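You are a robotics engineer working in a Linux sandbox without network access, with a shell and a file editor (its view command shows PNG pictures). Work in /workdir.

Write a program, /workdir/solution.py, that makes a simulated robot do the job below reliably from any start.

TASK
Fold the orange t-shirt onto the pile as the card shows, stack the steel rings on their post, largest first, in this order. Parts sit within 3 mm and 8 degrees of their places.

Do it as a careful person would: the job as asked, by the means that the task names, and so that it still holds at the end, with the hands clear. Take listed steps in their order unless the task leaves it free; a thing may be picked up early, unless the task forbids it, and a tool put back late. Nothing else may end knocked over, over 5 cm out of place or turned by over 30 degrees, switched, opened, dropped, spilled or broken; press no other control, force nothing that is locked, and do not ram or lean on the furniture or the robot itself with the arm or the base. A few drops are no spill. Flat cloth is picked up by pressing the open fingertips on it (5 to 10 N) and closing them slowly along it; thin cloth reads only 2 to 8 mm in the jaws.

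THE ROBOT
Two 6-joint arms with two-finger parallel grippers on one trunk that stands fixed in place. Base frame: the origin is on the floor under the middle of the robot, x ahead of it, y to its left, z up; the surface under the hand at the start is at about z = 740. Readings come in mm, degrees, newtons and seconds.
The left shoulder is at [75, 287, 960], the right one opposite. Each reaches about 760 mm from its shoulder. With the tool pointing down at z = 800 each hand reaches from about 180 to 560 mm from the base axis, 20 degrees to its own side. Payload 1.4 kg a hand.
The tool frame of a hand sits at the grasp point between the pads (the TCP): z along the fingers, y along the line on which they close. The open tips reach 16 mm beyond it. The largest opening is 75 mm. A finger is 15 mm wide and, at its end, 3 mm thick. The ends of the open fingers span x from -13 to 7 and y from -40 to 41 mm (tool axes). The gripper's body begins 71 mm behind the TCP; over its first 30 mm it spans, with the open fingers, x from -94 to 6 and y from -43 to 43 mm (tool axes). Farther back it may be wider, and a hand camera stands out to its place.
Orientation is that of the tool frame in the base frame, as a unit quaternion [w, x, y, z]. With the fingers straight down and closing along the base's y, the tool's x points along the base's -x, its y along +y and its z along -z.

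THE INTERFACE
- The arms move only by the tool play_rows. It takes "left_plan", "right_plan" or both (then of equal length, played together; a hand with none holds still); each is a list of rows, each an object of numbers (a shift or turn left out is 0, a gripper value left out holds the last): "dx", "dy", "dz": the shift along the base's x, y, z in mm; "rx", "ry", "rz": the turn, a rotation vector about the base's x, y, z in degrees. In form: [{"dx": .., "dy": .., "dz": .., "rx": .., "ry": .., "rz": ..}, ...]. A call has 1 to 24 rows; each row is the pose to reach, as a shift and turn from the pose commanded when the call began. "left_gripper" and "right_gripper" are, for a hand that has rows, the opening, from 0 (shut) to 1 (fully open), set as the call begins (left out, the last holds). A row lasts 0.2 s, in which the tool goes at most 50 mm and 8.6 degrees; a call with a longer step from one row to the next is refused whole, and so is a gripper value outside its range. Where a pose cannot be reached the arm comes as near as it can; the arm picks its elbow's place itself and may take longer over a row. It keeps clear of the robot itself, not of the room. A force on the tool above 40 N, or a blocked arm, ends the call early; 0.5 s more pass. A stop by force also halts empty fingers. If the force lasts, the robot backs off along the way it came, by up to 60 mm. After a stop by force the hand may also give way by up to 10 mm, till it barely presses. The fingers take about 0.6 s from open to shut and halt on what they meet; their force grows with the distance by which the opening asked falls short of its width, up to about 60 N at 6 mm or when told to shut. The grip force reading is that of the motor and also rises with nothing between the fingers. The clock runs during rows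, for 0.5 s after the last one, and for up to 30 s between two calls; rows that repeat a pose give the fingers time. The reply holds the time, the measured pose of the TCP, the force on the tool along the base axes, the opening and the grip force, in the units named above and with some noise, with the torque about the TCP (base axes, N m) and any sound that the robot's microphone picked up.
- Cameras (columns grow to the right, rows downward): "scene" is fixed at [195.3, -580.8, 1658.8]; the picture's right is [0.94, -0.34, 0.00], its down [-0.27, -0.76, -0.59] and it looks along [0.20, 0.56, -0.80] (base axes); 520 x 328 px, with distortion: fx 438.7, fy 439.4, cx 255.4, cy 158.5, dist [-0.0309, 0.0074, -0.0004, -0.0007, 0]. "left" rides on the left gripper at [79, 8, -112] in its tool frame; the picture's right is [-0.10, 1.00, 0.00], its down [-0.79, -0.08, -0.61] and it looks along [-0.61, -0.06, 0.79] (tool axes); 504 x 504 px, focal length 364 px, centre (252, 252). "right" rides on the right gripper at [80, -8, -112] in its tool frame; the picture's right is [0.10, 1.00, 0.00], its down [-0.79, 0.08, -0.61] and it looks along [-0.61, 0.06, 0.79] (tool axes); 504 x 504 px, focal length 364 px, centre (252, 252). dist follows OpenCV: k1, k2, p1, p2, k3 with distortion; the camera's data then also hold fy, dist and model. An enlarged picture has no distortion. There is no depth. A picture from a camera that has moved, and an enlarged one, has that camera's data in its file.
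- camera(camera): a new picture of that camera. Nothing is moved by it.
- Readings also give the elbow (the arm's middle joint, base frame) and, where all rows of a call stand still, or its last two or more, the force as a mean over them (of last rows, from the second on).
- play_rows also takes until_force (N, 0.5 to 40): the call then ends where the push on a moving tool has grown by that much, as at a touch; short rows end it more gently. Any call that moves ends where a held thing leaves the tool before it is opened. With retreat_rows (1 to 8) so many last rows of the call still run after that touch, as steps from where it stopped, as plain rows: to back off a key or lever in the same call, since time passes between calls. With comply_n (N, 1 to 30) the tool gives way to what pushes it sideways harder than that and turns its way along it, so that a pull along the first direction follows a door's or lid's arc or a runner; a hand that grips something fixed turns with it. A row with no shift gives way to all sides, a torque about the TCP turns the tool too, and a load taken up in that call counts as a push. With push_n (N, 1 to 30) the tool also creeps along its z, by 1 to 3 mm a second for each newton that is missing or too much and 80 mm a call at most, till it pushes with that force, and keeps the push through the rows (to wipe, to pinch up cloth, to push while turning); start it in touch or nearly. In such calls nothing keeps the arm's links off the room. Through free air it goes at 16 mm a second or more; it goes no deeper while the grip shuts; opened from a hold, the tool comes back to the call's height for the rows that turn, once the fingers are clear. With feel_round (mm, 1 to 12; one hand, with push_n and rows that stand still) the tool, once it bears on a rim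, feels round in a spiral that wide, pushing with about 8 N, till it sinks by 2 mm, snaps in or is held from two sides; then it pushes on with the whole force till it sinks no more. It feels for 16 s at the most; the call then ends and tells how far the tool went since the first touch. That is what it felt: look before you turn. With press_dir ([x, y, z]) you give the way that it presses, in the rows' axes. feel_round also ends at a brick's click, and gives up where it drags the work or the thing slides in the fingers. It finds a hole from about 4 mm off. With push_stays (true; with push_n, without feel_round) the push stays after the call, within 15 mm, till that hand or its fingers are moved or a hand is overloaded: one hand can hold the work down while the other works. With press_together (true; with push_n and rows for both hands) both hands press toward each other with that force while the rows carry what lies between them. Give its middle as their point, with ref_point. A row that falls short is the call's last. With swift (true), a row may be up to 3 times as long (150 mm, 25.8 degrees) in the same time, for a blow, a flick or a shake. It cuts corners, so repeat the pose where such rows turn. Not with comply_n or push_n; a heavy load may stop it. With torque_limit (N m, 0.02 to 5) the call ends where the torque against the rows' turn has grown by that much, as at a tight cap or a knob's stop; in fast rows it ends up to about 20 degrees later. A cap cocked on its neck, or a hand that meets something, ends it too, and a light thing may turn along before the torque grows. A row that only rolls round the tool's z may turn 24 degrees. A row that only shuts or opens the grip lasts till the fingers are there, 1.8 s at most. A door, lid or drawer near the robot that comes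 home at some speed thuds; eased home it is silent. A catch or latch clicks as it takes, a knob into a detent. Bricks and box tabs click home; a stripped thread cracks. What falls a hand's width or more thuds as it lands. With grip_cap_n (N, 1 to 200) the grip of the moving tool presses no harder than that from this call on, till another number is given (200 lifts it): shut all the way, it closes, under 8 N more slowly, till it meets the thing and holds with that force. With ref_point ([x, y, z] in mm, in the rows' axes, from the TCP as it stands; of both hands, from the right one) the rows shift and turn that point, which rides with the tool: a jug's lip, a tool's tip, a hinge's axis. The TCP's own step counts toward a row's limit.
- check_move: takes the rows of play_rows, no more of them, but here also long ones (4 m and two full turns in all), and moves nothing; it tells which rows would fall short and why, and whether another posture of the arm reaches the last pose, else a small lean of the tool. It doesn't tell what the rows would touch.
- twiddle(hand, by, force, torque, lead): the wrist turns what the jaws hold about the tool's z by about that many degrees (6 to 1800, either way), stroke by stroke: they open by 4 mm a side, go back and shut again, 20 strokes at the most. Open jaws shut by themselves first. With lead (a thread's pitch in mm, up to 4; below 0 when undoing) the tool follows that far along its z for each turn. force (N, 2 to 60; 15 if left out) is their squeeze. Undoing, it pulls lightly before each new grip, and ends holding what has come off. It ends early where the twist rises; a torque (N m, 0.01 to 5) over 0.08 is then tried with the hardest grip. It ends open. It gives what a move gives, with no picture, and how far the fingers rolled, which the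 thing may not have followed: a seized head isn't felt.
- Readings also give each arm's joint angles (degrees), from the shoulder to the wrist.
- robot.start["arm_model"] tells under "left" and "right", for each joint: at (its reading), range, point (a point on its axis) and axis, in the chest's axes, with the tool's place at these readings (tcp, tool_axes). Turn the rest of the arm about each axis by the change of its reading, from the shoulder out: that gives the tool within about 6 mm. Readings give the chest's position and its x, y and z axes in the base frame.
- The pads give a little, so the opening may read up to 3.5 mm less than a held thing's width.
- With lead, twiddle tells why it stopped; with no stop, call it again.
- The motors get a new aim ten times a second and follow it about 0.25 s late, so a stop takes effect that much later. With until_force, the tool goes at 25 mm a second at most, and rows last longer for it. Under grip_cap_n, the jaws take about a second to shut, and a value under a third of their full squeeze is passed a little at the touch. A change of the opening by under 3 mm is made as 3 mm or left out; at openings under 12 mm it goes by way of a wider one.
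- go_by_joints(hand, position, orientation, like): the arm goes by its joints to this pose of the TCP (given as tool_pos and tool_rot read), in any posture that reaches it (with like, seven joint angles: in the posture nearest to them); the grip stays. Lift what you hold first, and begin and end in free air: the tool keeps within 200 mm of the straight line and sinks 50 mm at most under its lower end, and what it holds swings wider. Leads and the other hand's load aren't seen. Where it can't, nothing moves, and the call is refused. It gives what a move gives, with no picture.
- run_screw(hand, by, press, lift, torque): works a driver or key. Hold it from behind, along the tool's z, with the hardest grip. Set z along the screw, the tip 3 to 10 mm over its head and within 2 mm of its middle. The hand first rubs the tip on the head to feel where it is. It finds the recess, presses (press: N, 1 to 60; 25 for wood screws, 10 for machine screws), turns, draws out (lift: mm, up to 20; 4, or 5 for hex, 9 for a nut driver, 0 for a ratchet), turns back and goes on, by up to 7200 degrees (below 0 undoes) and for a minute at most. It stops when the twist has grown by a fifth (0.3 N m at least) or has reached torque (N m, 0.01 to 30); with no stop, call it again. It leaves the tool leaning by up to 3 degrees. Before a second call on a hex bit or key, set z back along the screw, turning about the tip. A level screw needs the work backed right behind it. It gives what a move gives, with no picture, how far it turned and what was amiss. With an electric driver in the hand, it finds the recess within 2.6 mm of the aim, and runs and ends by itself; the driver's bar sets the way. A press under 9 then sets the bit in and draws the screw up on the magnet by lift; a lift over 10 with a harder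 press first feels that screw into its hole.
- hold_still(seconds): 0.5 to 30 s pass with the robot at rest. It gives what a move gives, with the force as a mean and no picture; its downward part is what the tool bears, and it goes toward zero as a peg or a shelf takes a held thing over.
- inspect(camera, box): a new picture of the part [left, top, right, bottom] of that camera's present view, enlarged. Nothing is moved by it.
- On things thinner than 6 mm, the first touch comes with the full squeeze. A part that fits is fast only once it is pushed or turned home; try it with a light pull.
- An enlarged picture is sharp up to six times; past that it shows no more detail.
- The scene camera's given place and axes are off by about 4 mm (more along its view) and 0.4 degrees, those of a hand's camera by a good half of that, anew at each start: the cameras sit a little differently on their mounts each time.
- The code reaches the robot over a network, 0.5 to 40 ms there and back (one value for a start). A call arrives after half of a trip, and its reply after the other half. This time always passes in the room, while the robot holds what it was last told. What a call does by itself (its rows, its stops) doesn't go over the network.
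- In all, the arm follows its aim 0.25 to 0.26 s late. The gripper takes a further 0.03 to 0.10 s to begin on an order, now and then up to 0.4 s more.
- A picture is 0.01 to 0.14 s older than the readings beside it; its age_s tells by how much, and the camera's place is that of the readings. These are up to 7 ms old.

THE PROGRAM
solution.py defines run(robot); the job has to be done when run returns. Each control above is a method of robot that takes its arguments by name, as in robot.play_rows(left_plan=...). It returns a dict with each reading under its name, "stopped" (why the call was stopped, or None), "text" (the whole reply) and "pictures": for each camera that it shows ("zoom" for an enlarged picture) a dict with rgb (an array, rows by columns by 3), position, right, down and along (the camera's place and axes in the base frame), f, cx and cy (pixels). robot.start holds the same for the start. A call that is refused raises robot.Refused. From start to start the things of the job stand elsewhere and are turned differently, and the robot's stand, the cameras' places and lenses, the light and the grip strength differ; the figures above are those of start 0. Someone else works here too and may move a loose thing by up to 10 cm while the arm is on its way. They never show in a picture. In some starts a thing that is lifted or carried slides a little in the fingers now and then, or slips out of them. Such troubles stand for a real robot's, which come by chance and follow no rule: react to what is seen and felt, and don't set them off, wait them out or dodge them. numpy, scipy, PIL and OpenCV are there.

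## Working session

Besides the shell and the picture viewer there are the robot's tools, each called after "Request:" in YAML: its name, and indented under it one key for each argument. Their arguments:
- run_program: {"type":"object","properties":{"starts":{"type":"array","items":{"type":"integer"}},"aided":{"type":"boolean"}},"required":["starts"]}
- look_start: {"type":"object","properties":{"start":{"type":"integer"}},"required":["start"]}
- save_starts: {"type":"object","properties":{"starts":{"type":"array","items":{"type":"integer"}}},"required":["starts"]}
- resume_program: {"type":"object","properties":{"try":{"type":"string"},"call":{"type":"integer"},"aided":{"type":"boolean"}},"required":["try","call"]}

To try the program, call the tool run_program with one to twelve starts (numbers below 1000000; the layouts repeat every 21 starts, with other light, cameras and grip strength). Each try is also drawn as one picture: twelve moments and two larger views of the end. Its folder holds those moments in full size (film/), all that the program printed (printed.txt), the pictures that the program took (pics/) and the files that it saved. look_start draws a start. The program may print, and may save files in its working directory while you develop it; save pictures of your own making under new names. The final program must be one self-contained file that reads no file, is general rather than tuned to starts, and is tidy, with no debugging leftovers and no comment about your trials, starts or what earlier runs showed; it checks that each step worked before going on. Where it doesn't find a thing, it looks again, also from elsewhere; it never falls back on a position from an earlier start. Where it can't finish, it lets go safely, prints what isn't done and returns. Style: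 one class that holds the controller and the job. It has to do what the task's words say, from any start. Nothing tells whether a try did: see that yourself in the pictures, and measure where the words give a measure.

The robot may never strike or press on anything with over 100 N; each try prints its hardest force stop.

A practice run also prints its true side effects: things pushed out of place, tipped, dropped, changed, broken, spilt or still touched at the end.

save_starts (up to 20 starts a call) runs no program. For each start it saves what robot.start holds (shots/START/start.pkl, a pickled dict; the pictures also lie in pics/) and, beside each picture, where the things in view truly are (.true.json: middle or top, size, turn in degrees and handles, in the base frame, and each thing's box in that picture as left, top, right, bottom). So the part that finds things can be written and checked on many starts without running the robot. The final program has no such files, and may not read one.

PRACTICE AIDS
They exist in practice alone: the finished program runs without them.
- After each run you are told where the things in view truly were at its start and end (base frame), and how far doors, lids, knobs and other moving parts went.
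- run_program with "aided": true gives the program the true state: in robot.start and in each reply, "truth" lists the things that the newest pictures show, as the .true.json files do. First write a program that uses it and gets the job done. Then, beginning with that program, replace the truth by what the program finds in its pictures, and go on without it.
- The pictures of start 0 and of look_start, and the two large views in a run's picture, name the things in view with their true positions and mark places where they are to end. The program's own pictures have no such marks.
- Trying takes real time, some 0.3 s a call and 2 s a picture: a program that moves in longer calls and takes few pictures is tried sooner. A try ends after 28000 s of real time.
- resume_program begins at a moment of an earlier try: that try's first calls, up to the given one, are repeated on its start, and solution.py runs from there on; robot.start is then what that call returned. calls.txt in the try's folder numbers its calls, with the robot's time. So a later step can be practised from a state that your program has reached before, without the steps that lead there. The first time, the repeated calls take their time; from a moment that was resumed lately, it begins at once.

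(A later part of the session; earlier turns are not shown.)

```bash
cd /workdir; ls; wc -l src/*.py dev/*.py; cat mkc.sh; cat src/00_head.py src/10_motion.py
```

```text
__pycache__
an1.py
an2.py
an3.py
an4.py
an5.py
an6.py
an7.py
an8.py
an9.py
cal_l.pkl
dev
f1a.py
f1b.py
fake.py
fk.py
grid.py
ik1.py
ik2.py
ik3.py
ik4.py
lib.py
mk.sh
mkc.sh
mont.py
pics
reach.py
reach2.py
runs
shots
solution.py
src
src_019
start0
t1.py
t2.py
t3.py
t5.py
t6.py
tab.py
tab2.py
v1.py
widths.py
    91 src/00_head.py
   249 src/10_motion.py
   104 src/20_sight.py
    94 src/30_cloth_sight.py
   245 src/35_fold.py
   344 src/40_rings.py
    38 dev/base.py
    76 dev/c.py
    13 dev/c1.py
    22 dev/e1.py
    29 dev/e2.py
    27 dev/e3.py
    52 dev/e4.py
   122 dev/e5.py
    24 dev/e6.py
     8 dev/e7.py
    14 dev/e8.py
    25 dev/e9.py
    22 dev/f1.py
    96 dev/lib.py
    77 dev/mot.py
    47 dev/r1.py
    32 dev/r2.py
    39 dev/vis.py
    49 dev/x.py
    77 dev/y.py
  2016 total
#!/bin/bash
cd /workdir; ./mk.sh src/00_head.py src/10_motion.py src/20_sight.py src/30_cloth_sight.py src/35_fold.py src/40_rings.py dev/base.py dev/c.py "$@"
"""Folds the t-shirt onto the pile, then stacks the rings on their post."""
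import cv2
import numpy as np
from scipy.optimize import least_squares
from scipy.spatial.transform import Rotation

HANDS = ('left', 'right')
SIDE = {'left': 1, 'right': -1}
JOINTS = [0, 1, 3, 4, 5, 6]
ROW = ('dx', 'dy', 'dz', 'rx', 'ry', 'rz')
TABLE = 740.0
OPEN = 75.0
TIP = np.array([-3.0, 0.0, 16.0])
TCP = np.zeros(3)
UP = np.array([0.0, 0.0, 1.0])
EVEN = (1.0, 1.0, 2.0)
LEVEL = (2.5, 0.6, 2.0)

HALF_SHIRT = np.array([[0, 0], [0, 166.5], [265, 166.5], [249, 205], [343, 257], [411, 144],
                       [438, 68], [450, 54], [440, 36], [435, 18], [434, 0]])
SHIRT = np.vstack([HALF_SHIRT, (HALF_SHIRT * [1, -1])[-2:0:-1]])
LENGTH, CUFF = 450.0, np.array([296.0, 231.0])
BOX = np.array([[-0.5, -0.5], [-0.5, 0.5], [0.5, 0.5], [0.5, -0.5]])
PILE, PILE_TOP = np.array([229.0, 189.0]), TABLE + 42

RINGS = (58.0, 49.0, 40.0, 31.0)
HOLE, THICK = 12.0, 12.0
PLATE, PLATE_TOP, POST = 63.6, TABLE + 8, 63.5
TALL, CARRY = TABLE + 80, TABLE + 120
LEANS = (0, 14, 22, 30, 38, 46, 52)
CLOSE_UP = (85, 0, 420, 335)


def vec(*values):
    return np.array(values, float)


def unit(v):
    return np.asarray(v, float) / np.linalg.norm(v)


def turn(degrees):
    """Rotation matrix of a rotation vector given in degrees."""
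    return cv2.Rodrigues(np.radians(np.asarray(degrees, float)))[0]


def turn_of(matrix):
    return np.degrees(Rotation.from_matrix(matrix).as_rotvec())


def attitude(yaw, tilt=0.0, pitch=0.0):
    """Tool pointing down, pitched about its closing line, tilted along it, then yawed."""
    return turn([0, 0, yaw]) @ turn([tilt, 0, 0]) @ turn([0, -pitch, 0]) @ np.diag([-1.0, 1, -1])


def heading(v):
    return np.degrees(np.arctan2(v[1], v[0]))


def flat(v):
    return vec(v[0], v[1], 0)


def apart(a, b):
    """Distance as seen from above."""
    return np.linalg.norm(a[..., :2] - b[..., :2], axis=-1)


class Unfinished(Exception):
    pass


class Job:
    def __init__(self, robot):
        self.robot = robot
        self.state = dict(robot.start)
        chest = vec(*robot.start['chest position'])
        self.arms = {}
        for hand in HANDS:
            m = robot.start['arm_model'][hand]
            self.arms[hand] = dict(
                at=np.array(m['at'])[JOINTS], range=np.array(m['range'], float)[JOINTS],
                points=np.array(m['point'])[JOINTS] + chest,
                axes=np.array([unit(m['axis'][i]) for i in JOINTS]), tcp=m['tcp'] + chest,
                rot=Rotation.from_matrix(np.array(m['tool_axes']).T).as_matrix())
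        self.sent = {hand: self.joints(hand) for hand in HANDS}
        self.goal = {hand: self.joints(hand) for hand in HANDS}
        self.lag = {hand: vec(0.38, 1.1, 0.55, 1.0, 0.85, 0.85) for hand in HANDS}
        self.loose, self.missed = [], []
        self.bend = 35
        self.skew = self.shirt = self.pile = self.plate = self.post = None

    # ------------------------------------------------------------------- arms

    def call(self, name, **arguments):
        reply = getattr(self.robot, name)(**arguments)
        self.state.update(reply)
        return reply

    def joints(self, hand):
        """The joint readings, made to agree with the steadier reading of the tool's place."""
        q = np.array(self.state[hand + '_joint angles'], float)[JOINTS]
        tcp, _, points, axes = self.chain(hand, q)
        jac = np.radians(np.cross(axes, tcp - points).T)
        return q + np.linalg.solve(jac.T @ jac + np.eye(6), jac.T @ (self.state[hand + '_tool_pos'] - tcp))

    def opening(self, hand):
        return self.state[hand + '_opening']

    def chain(self, hand, q):
        """TCP, tool axes, and a point on and the direction of every joint axis."""
        arm = self.arms[hand]
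        rot, shift, points, axes = np.eye(3), np.zeros(3), [], []
        for point, axis, angle in zip(arm['points'], arm['axes'], q - arm['at']):
            points.append(rot @ point + shift)
            axes.append(rot @ axis)
            step = turn(axis * angle)
            shift = shift + rot @ (point - step @ point)
            rot = rot @ step
        return rot @ arm['tcp'] + shift, rot @ arm['rot'], np.array(points), np.array(axes)

    def pose(self, hand, q=None, point=TIP):
        tcp, rot = self.chain(hand, self.joints(hand) if q is None else q)[:2]
        return tcp + rot @ point, rot

    def aim(self, hand, point=TIP):
        return self.pose(hand, self.goal[hand], point)

    def bearing(self, hand, place):
        return heading(place - self.arms[hand]['points'][0])

    def solve(self, hand, place, rot, q, point=TIP, give=EVEN):
        """Joints that put a point of the tool at a place, as nearly in the attitude as they can.

        give weighs a miss about the tool's x, y and z."""
        low, high = (self.arms[hand]['range'] + [3, -3]).T
        low[2], low[4], high[4] = self.bend, 18, 162
        q = np.clip(q, low, high)
        weight = 12 * np.array(give)[:, None] * rot.T
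        for _ in range(60):
            tcp, now, points, axes = self.chain(hand, q)
            at = tcp + now @ point
            miss = np.r_[place - at, weight @ cv2.Rodrigues(rot @ now.T)[0].ravel()]
            jac = np.vstack([np.cross(axes, at - points).T, weight @ axes.T])
            free = np.ones(6, bool)
            for _ in range(3):
                j = jac * free
                step = np.degrees(np.linalg.solve(j.T @ j + 4 * np.eye(6), j.T @ miss))
                stuck = ((q <= low) & (step < 0)) | ((q >= high) & (step > 0))
                if not stuck.any():
                    break
                free &= ~stuck
            size = np.abs(step).max()
            q = np.clip(q + step * min(1, 12 / max(size, 1e-9)), low, high)
            if size < 0.01:
                break
        return q

    def reach(self, hand, place, rot, point=TIP, give=EVEN):
        """Joints for a pose, sought from the arm's plain posture."""
        bearing = self.bearing(hand, place)
        roll = (heading(rot[:, 1]) - 90 - bearing + 180) % 360 - 180
        seed = vec(-SIDE[hand] * bearing, 30, 85, 60, 90, SIDE[hand] * np.clip(roll, -110, 110))
        return self.solve(hand, place, rot, seed, point, give)

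    def can_reach(self, hand, place, rot, bend=36):
        """Whether the hand gets to a pose with its elbow still bent by this much."""
        q = self.reach(hand, place, rot)
        at, now = self.pose(hand, q)
        return q[2] > bend and max(np.linalg.norm(at - place), np.linalg.norm(turn_of(now @ rot.T))) < 1

    @staticmethod
    def friction(q):
        """How far each joint's command must lead for it to move down, and up."""
        lift = max(q[1], -10)
        return (-vec(0.35, 0.65 + 0.024 * lift, 1.0, 1.05, 0.85, 0.9),
                vec(0.35, 0.9 + 0.008 * lift, 0.75, 1.05, 0.85, 0.9))

    def shift(self, hand, start, end):
        """The row that takes the tool from one set of joints to another."""
        (a, ra), (b, rb) = self.chain(hand, start)[:2], self.chain(hand, end)[:2]
        return np.r_[b - a, turn_of(rb @ ra.T)]

    def split(self, start, end):
        """Joint commands from one to another, for each hand, in steps that a row can take."""
        moves = [self.shift(hand, start[hand], end[hand]) for hand in end]
        if all(np.linalg.norm(m[:3]) < 49 and np.linalg.norm(m[3:]) < 8.4 for m in moves):
            return [end]
        middle = {hand: (start[hand] + end[hand]) / 2 for hand in end}
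        return self.split(start, middle) + self.split(middle, end)

    def send(self, rows, width=None):
        """Plays joint commands, a list for each hand. False if the call was stopped."""
        steps = [self.sent]
        for step in zip(*rows.values()):
            steps += self.split(steps[-1], dict(zip(rows, step)))
        grips = {} if width is None else {
            hand + '_gripper': float(np.clip(width / OPEN, 0, 1)) for hand in rows}
        for first in range(1, len(steps), 24):
            part = steps[first:first + 24]
            plans = {hand + '_plan': [dict(zip(ROW, map(float, self.shift(hand, self.sent[hand], step[hand]))))
                                      for step in part] for hand in rows}
            reply = self.call('play_rows', **plans, **grips)
            self.sent = dict(self.sent, **part[-1])
            if reply['stopped'] or 'hand out of reach' in reply['text']:
                for hand in rows:
                    q = self.goal[hand] = self.joints(hand)
                    self.sent[hand] = q if reply['stopped'] else q + np.clip(self.sent[hand] - q, *self.friction(q))
                return False
        return True

    def drive(self, goals, width=None, hold=0):
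        """Moves through joint goals, leading each joint by its friction."""
        rows = {}
        for hand, way in goals.items():
            q = self.joints(hand)
            lead, rows[hand] = self.sent[hand] - q, []
            low, high = (self.arms[hand]['range'] + [0.3, -0.3]).T
            for goal in way:
                lead = np.clip(lead + 8 * (goal - q), *self.friction(goal))
                rows[hand].append(np.clip(goal + lead, low, high))
                q = goal
            rows[hand] += rows[hand][-1:] * hold
            self.goal[hand] = way[-1]
        return self.send(rows, width)

    def follow(self, paths, width=None, hold=0, point=TIP, give=EVEN):
        """Takes a point of each tool through its list of poses, one to a row."""
        goals = {}
        for hand, poses in paths.items():
            q, goals[hand] = self.goal[hand], []
            for place, rot in poses:
                q = self.solve(hand, place, rot, q, point, give)
                goals[hand].append(q)
        return self.drive(goals, width, hold)

    def move(self, targets, width=None, pace=40, point=TIP, **options):
        """Straight to a pose for each hand; an attitude of None keeps the present one."""
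        ends = {}
        for hand, (place, rot) in targets.items():
            start, now = self.aim(hand, point)
            ends[hand] = start, now, place - start, turn_of((now if rot is None else rot) @ now.T)
        n = int(np.ceil(max(max(np.linalg.norm(way) / pace, np.linalg.norm(swing) / 7.5, 1)
                            for _, _, way, swing in ends.values())))
        paths = {hand: [(start + way * k / n, turn(swing * k / n) @ now) for k in range(1, n + 1)]
                 for hand, (start, now, way, swing) in ends.items()}
        return self.follow(paths, width, point=point, **options)

    def move_by(self, hands, way, width=None, **options):
        return self.move({hand: (self.aim(hand)[0] + way, None) for hand in hands}, width, **options)

    def travel(self, targets, width=None, hold=0, point=TIP, give=EVEN):
        """Goes through free air by the joints, never sinking below the lower end of the way."""
        ends = {hand: (self.goal[hand], self.reach(hand, place, rot, point, give))
                for hand, (place, rot) in targets.items()}
        n = int(np.ceil(max(max(np.linalg.norm(self.shift(hand, a, b)[:3]) / 40,
                                np.abs(b - a).max() / 7, 1) for hand, (a, b) in ends.items())))
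        goals = {hand: [] for hand in ends}
        for hand, (start, end) in ends.items():
            low, high = self.pose(hand, start)[0][2], self.pose(hand, end)[0][2]
            for k in range(1, n):
                q = start + (end - start) * k / n
                at, now = self.pose(hand, q)
                at[2] = low + (high - low) * k / n
                goals[hand].append(self.solve(hand, at, now, q))
            goals[hand].append(end)
        self.drive(goals, width, hold)
        astray = [hand for hand, (_, end) in ends.items()
                  if np.linalg.norm(self.shift(hand, self.joints(hand), end)[:3]) > 12]
        for hand in astray:
            self.sent[hand] = self.sent[hand] - self.goal[hand] + self.joints(hand)
        return not astray or self.drive({hand: [ends[hand][1]] for hand in astray}, width, hold)

    def alight(self, hands):
        """Backs off and comes down to the goal again.

        Each joint then arrives from the same side every time, and stops short by a known lag."""
        rows, sides = {}, {}
        for hand in hands:
            goal, (place, rot) = self.goal[hand], self.aim(hand)
            up = self.solve(hand, place + 28 * UP, rot, goal) - goal
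            sides[hand] = np.where(up < -0.01, -1, 1)
            back = sides[hand] * np.maximum(np.abs(up), (2, 6.3, 5, 5, 4.2, 4.2))
            rows[hand] = [goal - sides[hand] * self.lag[hand] + back * k / 3 for k in (3, 3, 2, 1, 0, 0)]
        done = self.send(rows)
        for hand in hands:
            seen = sides[hand] * (self.joints(hand) - self.sent[hand])
            self.lag[hand] += 0.7 * np.clip(seen - self.lag[hand], -0.8, 0.8) * done
        return done

    def miss(self, hand):
        """How far the fingertips are from their goal."""
        return self.pose(hand)[0] - self.aim(hand)[0]

    def settle(self, hands, within=2.0, tries=2):
        """Corrects, in free air, what the soft joints have left of the last move."""
        for _ in range(tries):
            off = [hand for hand in hands if np.linalg.norm(self.miss(hand)) > within]
            if not off or not self.alight(off):
                break

    def nudge(self, hand, way, pace=5):
        """Goes on from where the tool has got to, with the joints' lag left as it is."""
        q, (place, rot) = self.joints(hand), self.pose(hand)
        n = int(np.ceil(np.linalg.norm(way) / pace + 1e-6))
        goals = [self.solve(hand, place + way * min(k / n, 1), rot, q) for k in range(1, n + 2)]
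        self.goal[hand] = goals[-1]
        return self.send({hand: [self.sent[hand] + goal - q for goal in goals]})

    def grip(self, hands, width, rows=1):
        return self.send({hand: [self.sent[hand]] * rows for hand in hands}, width)

    def park(self, hand):
        place = vec(270, 330 * SIDE[hand], 960)
        if np.linalg.norm(self.aim(hand)[0] - place) > 20:
            self.travel({hand: (place, attitude(0))})

    def yields(self, hand, place):
        """By how much the arm gives here for each newton that it presses down with."""
        return 1.7 * (apart(place, self.arms[hand]['points'][0]) / 500) ** 1.5

    def touch_down(self, targets, force, give=EVEN):
        """Lowers the fingertips onto a surface about here, till they bear on it with about this force."""
        yields = {hand: max(2.5, force * self.yields(hand, place)) for hand, (place, _) in targets.items()}
        paths = {}
        for hand, (place, rot) in targets.items():
            skid = 0.5 * max(yields[hand] - 5, 0) * unit(flat(place - self.arms[hand]['points'][0]))
            paths[hand] = [(place + height * UP, rot) for height in (18, 10, 3)]
            paths[hand] += [(place - share * (skid + yields[hand] * UP), rot) for share in (0.3, 0.7, 1)]
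        self.follow(paths, hold=1, give=give)
        for _ in range(3):
            extra = {hand: yields[hand] - self.miss(hand)[2] for hand in targets}
            off = [hand for hand in targets if extra[hand] < -5 or
                   extra[hand] > 0.3 * yields[hand] and self.state[hand + '_force'][2] < force + 12]
            if not off:
                break
            for hand in off:
                place = self.aim(hand)[0] - np.clip(extra[hand] + 1, -8, 0.5 * yields[hand] + 3) * UP
                self.goal[hand] = self.solve(hand, place, targets[hand][1], self.goal[hand], give=give)
            self.drive({hand: [self.goal[hand]] for hand in off}, hold=1)
```

```bash
cd /workdir; cat src/35_fold.py; cat dev/c1.py dev/c.py dev/base.py
```

```text
    # ---------------------------------------------------------- folding

    def overview(self, y):
        """A picture of the table's left side from high up, with the left hand's camera."""
        self.travel({'left': (vec(375, y, 1045), turn([0, -10, 0]) @ attitude(90, 0, -27))}, 0, hold=1, point=TCP)
        self.settle(['left'], 4, 1)
        return self.corrected(self.look('left'), *self.skew)

    def scene(self):
        rows, columns = self.robot.start['pictures']['scene']['rgb'].shape[:2]
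        return self.look('scene', (0, 0, columns, rows))

    def find_shirt(self):
        """Finds the spread shirt, and from its known shape how the left camera truly sits."""
        self.travel({hand: (vec(200, 520 * SIDE[hand], 1000), attitude(50 * SIDE[hand])) for hand in HANDS}, 0)
        scene = self.scene()
        rough, score = self.locate(scene, SHIRT, TABLE + 3)
        self.skew = np.zeros((2, 3))
        view = self.overview(rough[1] / 2 + 125 if score > 0.3 else 250)
        pose, score = self.locate(view, SHIRT, TABLE + 3)
        if score < 0.4:
            raise Unfinished('the spread shirt was not found')
        views = [view, scene] if apart(pose, rough) < 60 else [view]
        self.shirt, self.skew = self.fit_outline(views, SHIRT, TABLE + 3, [pose, rough])

    def follow_shirt(self):
        view = self.overview(self.shirt[1] / 2 + 125)
        self.shirt = self.fit_outline([view], SHIRT, TABLE + 3, [self.shirt], 30)[0]
        return view

    def measure(self, pose, height, aside, yaw=None):
        """Pose and size of the folded shirt that lies about here, and its rim."""
        view = self.overview(pose[1] + aside)
        points = self.ground(view, self.rim(view), TABLE + height)
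        points = points[(points[:, 1] > self.pile[1] + 135) & (points[:, 0] < 715) & (points[:, 0] > 140)]
        if len(points) < 200:
            raise Unfinished('the shirt was lost from sight')
        return *self.fit_box(points, pose[2] if yaw is None else yaw), points

    def pinch(self, targets, width, slide, force, steps=1):
        """Presses the open fingertips on the cloth and shuts them in steps, sliding along by so much."""
        self.touch_down(targets, force, LEVEL)
        starts = {hand: self.aim(hand)[0] for hand in targets}
        for step in range(1, steps + 1):
            self.follow({hand: [(starts[hand] + slide * step / steps, rot)] * (1 + (step == steps))
                         for hand, (_, rot) in targets.items()}, width * (1 - step / steps), give=LEVEL)
        if max(self.opening(hand) for hand in targets) > 10:
            self.grip(targets, 0, 2)
        return all(self.opening(hand) > 0.8 for hand in targets)

    def turn_in(self, side, edge, slant, fold, lean, arch, bulge, level):
        """Pinches an edge of the spread shirt, which faces the hem by a slant, and lays it over a fold."""
        hand, width = 'left', 30
        origin, axes = self.frame(self.shirt)
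        along, out = axes[:, 0], side * axes[:, 1]
        cos, sin = np.cos(np.radians(slant)), np.sin(np.radians(slant))
        border, beyond, onward = origin + edge[0] * along + edge[1] * out, cos * out - sin * along, -cos * out - sin * along

        def rot(share):
            return turn(along * side * lean * share) @ attitude(self.shirt[2] + side * slant * (1 - 2 * share))

        place = border - beyond * (2 + width / 2)
        self.travel({hand: (place + 85 * UP, rot(0))}, width, give=LEVEL)
        self.move({hand: (place + 26 * UP, rot(0))}, pace=20, hold=1, give=LEVEL)
        self.settle([hand], 4, 1)
        place += beyond * (self.edge_near(self.look(hand), border + 3 * UP, beyond, half=30) or 0)
        if not self.pinch({hand: (place + UP, rot(0))}, width, -beyond * width / 2, 5):
            return False
        start, reach = place - beyond * width / 2, edge[1] - cos * (2 + width) - fold
        end = origin + (edge[0] + sin * (18 + width)) * along + (fold - reach + 3) * out
        path = []
        for share in np.linspace(0, 1, 6 + int(reach / 10))[1:]:
            rise, way = np.sin(np.pi * share), (1 - np.cos(np.pi * share)) / 2
            path.append((start + (end - start) * way - bulge * rise ** 2 * along
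                         + (2 + (level - 2) * way + arch * rise) * UP, rot(share)))
        self.follow({hand: path}, give=LEVEL)
        held = self.opening(hand) > 0.8
        self.let_go([hand], onward, 24, 55)
        return held

    def fold_side(self, side):
        o = self.o
        if o['flap']:
            self.turn_in(side, (o['flap'], 166.5), 0, o['ef'], 25, 32, 0, 12)
        return self.turn_in(side, CUFF, 29, o['e'], o['lean'], o['arch'], o['bulge'], 16 + 3 * side)

    def let_go(self, hands, onward, width, wipe):
        """Opens the jaws and draws them away low, so that the trailing finger smooths out the pinch."""
        self.grip(hands, width)
        ways = [onward * wipe * k / 4 + UP * k for k in (1, 2, 3)] + [onward * wipe + 12 * UP]
        ways += [ways[-1] + UP * rise for rise in (25, 65)]
        self.follow({hand: [(self.aim(hand)[0] + way, self.aim(hand)[1]) for way in ways] for hand in hands},
                    give=(1.2, 1.2, 2))

    def shove(self, start, end, spin=0.0, force=9):
        """Slides and spins the cloth on the table under the left hand's open fingertips."""
        hand = 'left'
        yaw = (self.bearing(hand, start) + self.bearing(hand, end) - spin) / 2
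        if abs(spin) < 45:
            yaw = max(yaw - 70, -90 - spin / 2)
        self.travel({hand: (flat(start) + (TABLE + 90) * UP, attitude(yaw))}, OPEN, give=LEVEL)
        self.move({hand: (flat(start) + (TABLE + 45) * UP, attitude(yaw))}, pace=25, give=LEVEL)
        self.touch_down({hand: (flat(start) + (TABLE + 5) * UP, attitude(yaw))}, force, LEVEL)
        sunk, level = self.miss(hand)[2], self.pose(hand)[0][2]
        count = int(max(abs(spin) / 8, apart(start, end) / 14)) + 1
        path = []
        for share in np.linspace(0, 1, count + 1)[1:]:
            place = flat(start + (end - start) * share)
            depth = sunk * self.yields(hand, place) / self.yields(hand, start)
            path.append((place + (level - depth) * UP, attitude(yaw + spin * share)))
        self.follow({hand: path}, hold=1, give=LEVEL)
        self.move({hand: (flat(self.pose(hand)[0]) + (TABLE + 90) * UP, None)}, pace=30, give=LEVEL)

    def pair(self, pose, ahead, height, spread, tilt=0.0, pitch=27.0):
        """Poses for both hands side by side, their jaws closing along a frame's x."""
        origin, axes = self.frame(pose)
        return {hand: (origin + axes @ (ahead, across, height),
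                       axes @ turn([0, lean, 0]) @ attitude(-90 * SIDE[hand], 0, pitch))
                for hand, across, lean in zip(HANDS, spread, tilt * np.ones(2))}

    def trailing(self, pose, ahead, height, spread, pitch):
        """How far each hand can lean over forward here, without being pitched by more than this."""
        tilts = np.arange(self.o['t1'], -11, -5)
        return vec(*(next((tilt for tilt in tilts if self.can_reach(
            hand, *self.pair(pose, ahead, height, spread, tilt, pitch)[hand], self.bend + 1)), tilts[-1])
            for hand in HANDS))

    def carry(self, pairs, **options):
        return self.follow({hand: [pair[hand] for pair in pairs] for hand in HANDS}, give=LEVEL, **options)

    def take_edge(self, edge, half, width, beyond, tilt, thick, force, steps):
        """Pinches the cloth's near edge with both hands. Gives how they stand apart, or None."""
        along, spread = self.frame(edge)[1][:, 0], vec(half, -half)
        inset = width / 2 * np.cos(np.radians(tilt))
        for hand, target in self.pair(edge, inset - beyond, 100, spread, tilt).items():
            self.travel({hand: target}, width, give=LEVEL)
        self.move(self.pair(edge, inset - beyond, 28 + thick, spread, tilt), pace=20, hold=1, give=LEVEL)
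        self.settle(HANDS, 4, 1)
        targets = self.pair(edge, inset - beyond, 2 - width / 2 * np.sin(np.radians(tilt)), spread, tilt)
        for hand, (place, _) in self.pair(edge, 0, thick / 2, spread).items():
            targets[hand][0][:] -= along * (self.edge_near(self.look(hand), place, -along) or 0)
        if not self.pinch(targets, width, along * inset, force, steps):
            return None
        return vec(*(self.local(edge, self.pose(hand)[0])[1] + 2 * SIDE[hand] for hand in HANDS))

    def farthest(self, hand, pose, height):
        """How far along a frame's x the cloth on this hand's side reaches, as its camera shows it."""
        view = self.look(hand)
        points = self.local(pose, self.ground(view, self.rim(view), TABLE + height))
        points = points[(np.abs(points[:, 0]) < 50) & (np.abs(points[:, 1] - 45 * SIDE[hand]) < 55)]
        return np.percentile(points[:, 0], 97) if len(points) > 40 else None

    def fold_hem(self, hem):
        """Lifts the hem, which draws the collar within reach, and lays it on the shoulders."""
        o = self.o
        width, beyond, tilt = o['hem']
        spread = self.take_edge(hem, 66, width, beyond, tilt, 5, 6, 2)
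        if spread is None:
            return False
        lift, along, taken = o['h'], self.frame(hem)[1][:, 0], width - beyond
        self.carry([self.pair(hem, taken + 10 * share, 3 + lift * share, spread, tilt + (-25 - tilt) * share)
                    for share in np.linspace(0, 1, 11)[1:]])
        collar = LENGTH - (0.95 * lift - 91)
        end, leaf = collar - o['short'] - taken, 205 - taken
        spine, last = end - leaf, self.trailing(hem, end + 25, 22, spread, 44)
        path = [self.pair(hem, (taken + 10) * (1 - share) + spine * share, lift + (leaf - lift) * share, spread, -25)
                for share in (0.25, 0.5, 0.75, 1)]
        path += [self.pair(hem, spine + leaf * np.sin(a), 22 + (leaf - 22) * np.cos(a) ** 1.3, spread,
                           -25 + (last + 25) * a / 1.3) for a in np.linspace(0, 1.0, 9)[1:]]
        path += [self.pair(hem, end - 20, 50, spread, last)]
        self.carry(path, hold=1)
        seen = [self.farthest(hand, self.ahead(hem, collar), 3) for hand in HANDS]
        seen = [off for off in seen if off is not None]
        end += np.mean(seen) if seen else 0
        self.move(self.pair(hem, end, 20, spread, last), pace=14, give=LEVEL)
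        self.let_go(HANDS, along, 30, 58)
        return True

    def left_behind(self, hand, edge, reach):
        """What share of the table under a lifted hand is still covered with cloth."""
        view, (origin, axes) = self.look(hand), self.frame(edge)
        along, across = np.meshgrid(np.arange(4, reach, 2), np.arange(35, 80, 2) * SIDE[hand])
        points = origin + np.dstack([along, across, 5 + 0 * along]) @ axes.T
        return self.sample(self.cloth(view), self.project(view, points)).mean()

    def turn_over(self, collar, length):
        """Hangs the packet from its shoulders and lays it on the pile, fold first."""
        o = self.o
        width, beyond, tilt = o['top']
        spread = self.take_edge(collar, 64, width, beyond, tilt, 16, o['force'], 3)
        if spread is None:
            return False
        taken = width - beyond
        hang = length - taken
        self.carry([self.pair(collar, taken + 15 * k, 6 + 22 * k, spread, tilt) for k in (1, 2, 3)], hold=1)
        left = [self.left_behind(hand, collar, 30) for hand in HANDS]
        self.carry([self.pair(collar, taken + 45 + 45 * share, 72 + (hang + 14) * share, spread,
                              tilt + (-25 - tilt) * share) for share in np.linspace(0, 1, 8)[1:]])
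        near = -length / 2 - o['drag']
        here, there = self.ahead(collar, taken + 90), self.ahead(self.pile, near)
        self.carry([self.pair(here + (there - here) * (1 - np.cos(a)) / 2, 0, hang + 86, spread, -25)
                    for a in np.linspace(0, np.pi, 19)[1:]], hold=3)
        end = PILE[0] / 2 - taken + o['over']
        last = self.trailing(self.pile, end + 30, 62, spread, 50)
        path = [self.pair(self.pile, near, hang + 86 - k * 14, spread, -25) for k in (1, 2, 3)]
        path += [self.pair(self.pile, near + (end - near) * (1 - (1 - share) ** 1.6),
                           42 + o['low'] + (hang + 2 - o['low']) * (1 - share) ** 1.15, spread, -25 + (last + 25) * share)
                 for share in np.linspace(0, 1, 17)[1:]]
        self.carry(path)
        self.let_go(HANDS, self.frame(self.pile)[1][:, 0], o['open'], taken + 28)
        return True

    def ahead(self, pose, distance):
        return pose + distance * vec(*self.frame(pose)[1][:2, 0], 0)

    def fold_shirt(self):
        self.bend = 52
        self.find_shirt()
        for side in (-1, 1):
            for _ in range(3):
                if self.fold_side(side):
                    break
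                self.follow_shirt()
            if side < 0:
                self.follow_shirt()
        strip, size, _ = self.measure(self.ahead(self.shirt, LENGTH / 2), 5, 5)
        hem = self.ahead(strip, -size[0] / 2)
        way = vec(228 - hem[0], max(-75, min(140 - hem[1], 0)), 0)
        press = self.frame(self.ahead(hem, 228))[0]
        self.shove(press, press + way)
        strip, size, _ = self.measure(strip + way, 5, 5)
        self.fold_hem(self.ahead(strip, -size[0] / 2))
        self.park('right')
        packet, size, _ = self.measure(strip, 10, 35)
        for tried in range(3):
            spin = -1.15 * packet[2] if tried else 192 * np.sign(packet[2]) - packet[2]
            place = vec(255 + size[0] / 2, 215, TABLE)
            if tried and abs(packet[2]) < 10 and -10 < packet[0] - place[0] < 30:
                break
            self.shove(self.frame(packet)[0], place, spin, 12)
            packet, size, rim = self.measure(place, 10, 35, 0)
        ends = np.percentile(self.local(packet, rim)[:, 0], (2, 95))
        self.turn_over(self.ahead(packet, ends[0] + 5), ends[1] - ends[0])
        self.bend = 35
import traceback
SIDES=[dict(flap=0,bulge=20,arch=47),dict(flap=60,bulge=10,arch=42),dict(flap=110,bulge=10,arch=42)]
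TOPS=[dict(top=(48,6,-10),force=12),dict(top=(48,6,-18),force=12),dict(top=(58,6,-14),force=12),dict(top=(42,4,-14),force=16)]
def run(robot):
    quiet(); b=C(robot); k=startno()//21%12
    b.o=dict(e=92,ef=92,lean=(60,30)[k%2],h=280,t1=30,short=12,drag=8,hem=(36,6,-8),over=0,low=(22,14)[k//6],open=(34,22)[k//2%2],**SIDES[k%3],**TOPS[k%4]); print(b.o)
    try:
        true_pile(b,robot); print('pile',b.pile)
        try: b.fold_shirt()
        except Unfinished as e: print('UNFINISHED',e)
        b.result(); b.side_view()
        if apart(np.array(b.T()['centre']),b.pile)<40: b.pat(); b.result('res2')
    except Exception: print(traceback.format_exc())
class C(Dev):
    k=0; tag=''
    def T(s):
        t=s.truth('orange t-shirt'); s.lastT=t or getattr(s,'lastT',None); return s.lastT
    def tl(s,pose=None):
        t=s.T(); P=np.array(t['own_corners']+[t['neck']],float)
        if pose is not None: P[:,:2]=s.local(pose,P)
        return (P-[0,0,740]).astype(int).tolist(),'top',t['top_z']-740
    def keep(s,name,view):
        s.k+=1; pickle.dump(dict(view,rgb=view['rgb'].astype(np.uint8),truth=s.state.get('truth'),poses={h:s.pose(h) for h in HANDS},shirt=s.shirt,pile=s.pile),open(f'v{s.k:03d}_{name}.pkl','wb'))
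    def look(s,c,box=None):
        v=Job.look(s,c,box); s.keep(s.tag+c,v); return v
    def snapshot(s,name,hands=HANDS):
        ims=[s.cam(h)['rgb'][:330] for h in hands]; save(name+'.png',np.vstack(ims)[::-1,::-1])
    def top(s,view,name,z,xs=(150,710),ys=(0,450),base=740,marks=()):
        im=s.from_above(view,view['rgb'],z,xs,ys)[0].clip(0,255).astype(np.uint8).copy()
        for pose,outline in marks:
            o,ax=s.frame(pose); P=o[:2]+outline@ax[:2,:2].T-[xs[0],ys[0]]; cv2.polylines(im,[np.int32(P[:,::-1])],True,(0,0,255),1)
        im=im[::-1,::-1].copy(); cv2.putText(im,f"top {s.T()['top_z']-base:.0f}",(5,len(im)-8),0,.9,(0,0,255),2); save(name+'.png',im)
    no=0
    def overview(s,y):
        v=Job.overview(s,y); s.top(v,f'o{s.no}',748); print(f'o{s.no}',*s.tl()); s.no+=1; return v
    def follow_shirt(s):
        v=Job.follow_shirt(s); P=s.local(s.shirt,s.ground(v,s.rim(v),745)); P=P[(P[:,1]<0)&(P[:,1]>-200)]
        print('  shirt',s.shirt,'fold',[int(-P[abs(P[:,0]-u)<8,1].min(initial=0)) for u in (20,140,260,340,400)]); return v
    def measure(s,*a):
        p,z,r=Job.measure(s,*a); P=s.local(p,r); P=P[abs(P[:,1])<190]
        us=np.linspace(-z[0]/2+20,z[0]/2-35,5)
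        print('  box',p,z,'ends',np.percentile(P[:,0],(1,99)),'L',[int(P[abs(P[:,0]-u)<8,1].max(initial=0)) for u in us],'R',[int(-P[abs(P[:,0]-u)<8,1].min(initial=0)) for u in us]); return p,z,r
    def edge_near(s,*a,**k):
        r=Job.edge_near(s,*a,**k); print('  edge',r if r is None else round(r,1)); return r
    def brief(s,tag,hands):
        print(f'  [{s.n}] {tag} t={s.state["clock"]} rt={time.time()-s.t0:.0f}',*[f"| {s.pose(h)[0]} e{s.miss(h)} z{s.pose(h)[1][:2,2].round(1)} Fz{s.state[h+'_force'][2]} o{s.opening(h)}" for h in hands])
    def touch_down(s,t,*a,**k):
        Job.touch_down(s,t,*a,**k); s.brief('down',t)
    def pinch(s,t,*a):
        r=Job.pinch(s,t,*a); s.brief('shut',t)
        if len(t)==2: s.snapshot(s.tag+'0')
        return r
    def fold_hem(s,hem):
        s.check('hem'); s.tag='h'; s.ref=hem; r=Job.fold_hem(s,hem); s.tag=''; return r
    def turn_over(s,*a):
        s.check('turn'); s.tag='t'; s.ref=s.pile; print('  turn',a); r=Job.turn_over(s,*a); s.tag=''; return r
    def carry(s,*a,**k):
        r=Job.carry(s,*a,**k); s.brief('carried',HANDS)
        if k.get('hold')==3: save('hang.png',s.scene()['rgb'].astype(np.uint8)); s.snapshot('t1'); print('  hang',*s.tl(s.ref))
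        return r
    def let_go(s,hands,*a):
        s.brief('laid',hands)
        if len(hands)==2: s.snapshot(s.tag+'2'); print('  laid',*s.tl(s.ref))
        Job.let_go(s,hands,*a)
        if len(hands)==2: s.snapshot(s.tag+'3'); print('  freed',*s.tl(s.ref))
    def farthest(s,*a):
        r=Job.farthest(s,*a); print('  farthest',r if r is None else round(r,1)); return r
    def left_behind(s,*a):
        r=Job.left_behind(s,*a); print('  behind',round(float(r),2)); return r
    def turn_in(s,side,edge,slant,*a):
        r=Job.turn_in(s,side,edge,slant,*a); s.cam('left'); print('  turned',side,edge,r,*s.tl(s.shirt)); return r
    def pat(s):
        o,ax=s.frame(s.pile); h='right'; s.park('left'); rot=attitude(s.pile[2])
        for u,v in ((60,0),(0,0),(-70,45),(-70,-45),(0,-45),(0,45),(65,45),(65,-45)):
            p=o+ax@(u,v,50)
            s.travel({h:(p+60*UP,rot)},OPEN); s.touch_down({h:(p,rot)},6,LEVEL); s.move({h:(p+60*UP,rot)},pace=30); s.cam(h); print('  pat',u,v,s.T()['top_z']-782)
    def pile_view(s,name):
        s.park('left')
        s.travel({'right':(A(s.pile[0]-10,s.pile[1]-55,1010),turn([0,-10,0])@attitude(-90,0,-33))},OPEN,hold=1,point=TCP); s.tag=name; v=s.look('right'); s.tag=''
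        return v
    def result(s,name='res'):
        v=s.pile_view(name); x,y=s.pile[:2].astype(int); s.top(v,name,800,(x-170,x+170),(y-170,y+170),782)
        t=s.T(); print('RESULT rect',s.local(s.pile,np.array(t['corners'])).astype(int).tolist(),'own',*s.tl(s.pile))
    def side_view(s):
        x,y=s.pile[:2]; s.park('right'); s.travel({'left':(A(x,y+250,850),attitude(-90,0,25))},OPEN,hold=1); s.snapshot('side',['left'])
def true_pile(b,robot):
    b.park('left'); b.travel({'right':(A(280,-235,1010),turn([0,-10,0])@attitude(-90,0,-33))},0,hold=1,point=TCP); b.tag='p0'; b.look('right')
    t=max([t for t in b.state['truth']+robot.start['truth'] if t['name'].startswith('folded')],key=lambda t:t['centre'][2]); b.pile=A(*t['centre'][:2],t['yaw']+90)


# ---------------------------------------------------------------- dev
import os,sys,time,pickle
np.set_printoptions(precision=1, suppress=True, linewidth=170)
A=vec; rv=turn
def quiet(): sys.stdout=open('log.txt','w',buffering=1)
def startno(): return int(os.getcwd().split('start')[1].split('_')[0])
def save(name,rgb): cv2.imwrite(name,np.ascontiguousarray(rgb[...,::-1]))
def proj(pic,P):
    d=np.atleast_2d(P)-pic['position']
    z=d@pic['along']; x=d@pic['right']/z; y=d@pic['down']/z
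    if 'dist' in pic:
        k1,k2,p1,p2,k3=pic['dist']; r2=x*x+y*y; g=1+k1*r2+k2*r2**2+k3*r2**3
        x,y=x*g+2*p1*x*y+p2*(r2+2*x*x),y*g+p1*(r2+2*y*y)+2*p2*x*y
    return np.c_[pic['f']*x+pic['cx'],pic.get('fy',pic['f'])*y+pic['cy']]
class Dev(Job):
    n=0; t0=time.time()
    def call(s,name,**a):
        r=Job.call(s,name,**a); s.n+=1
        if r.get('stopped'): print('STOP',s.n,r['stopped'])
        ex={k:v for k,v in r.items() if not k.startswith(('left_','right_','chest','stop','hardest')) and 'joints allow' not in k and 'own' not in k and k not in('clock','text','pictures','truth','arm_model','taken')}
        if ex: print('NOTE',s.n,str(ex)[:300])
        return r
    def cam(s,c): return s.call('camera',camera=c)['pictures'][c]
    def zoom(s,box,c='scene'): return s.call('inspect',camera=c,box=[int(b) for b in box])['pictures']['zoom']
    def tcp(s,h): return np.array(s.state[h+'_tool_pos'],float)
    def truth(s,name):
        for t in s.state.get('truth',[]):
            if t['name']==name: return t
    def log(s,tag,h='left'):
        st=s.state; p,R=s.pose(h); g,G=s.pose(h,s.goal[h])
        print(f"[{s.n}] {tag} t={st['clock']} rt={time.time()-s.t0:.0f} tip={p} err={p-g} {turn_of(R@G.T)} z={R[:,2].round(2).tolist()} F={st[h+'_force']} o={st[h+'_opening']}",flush=True)
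    def check(s,name):
        d={k:v for k,v in s.__dict__.items() if k!='robot'}; d['state']={k:v for k,v in s.state.items() if k!='pictures'}
        pickle.dump(d,open(f'ck_{name}.pkl','wb')); print('CHECK',name,s.n)
    @classmethod
    def resume(c,robot,path):
        s=c.__new__(c); s.__dict__.update(pickle.load(open(path,'rb'))); s.robot=robot; s.state.update(robot.start); return s
```

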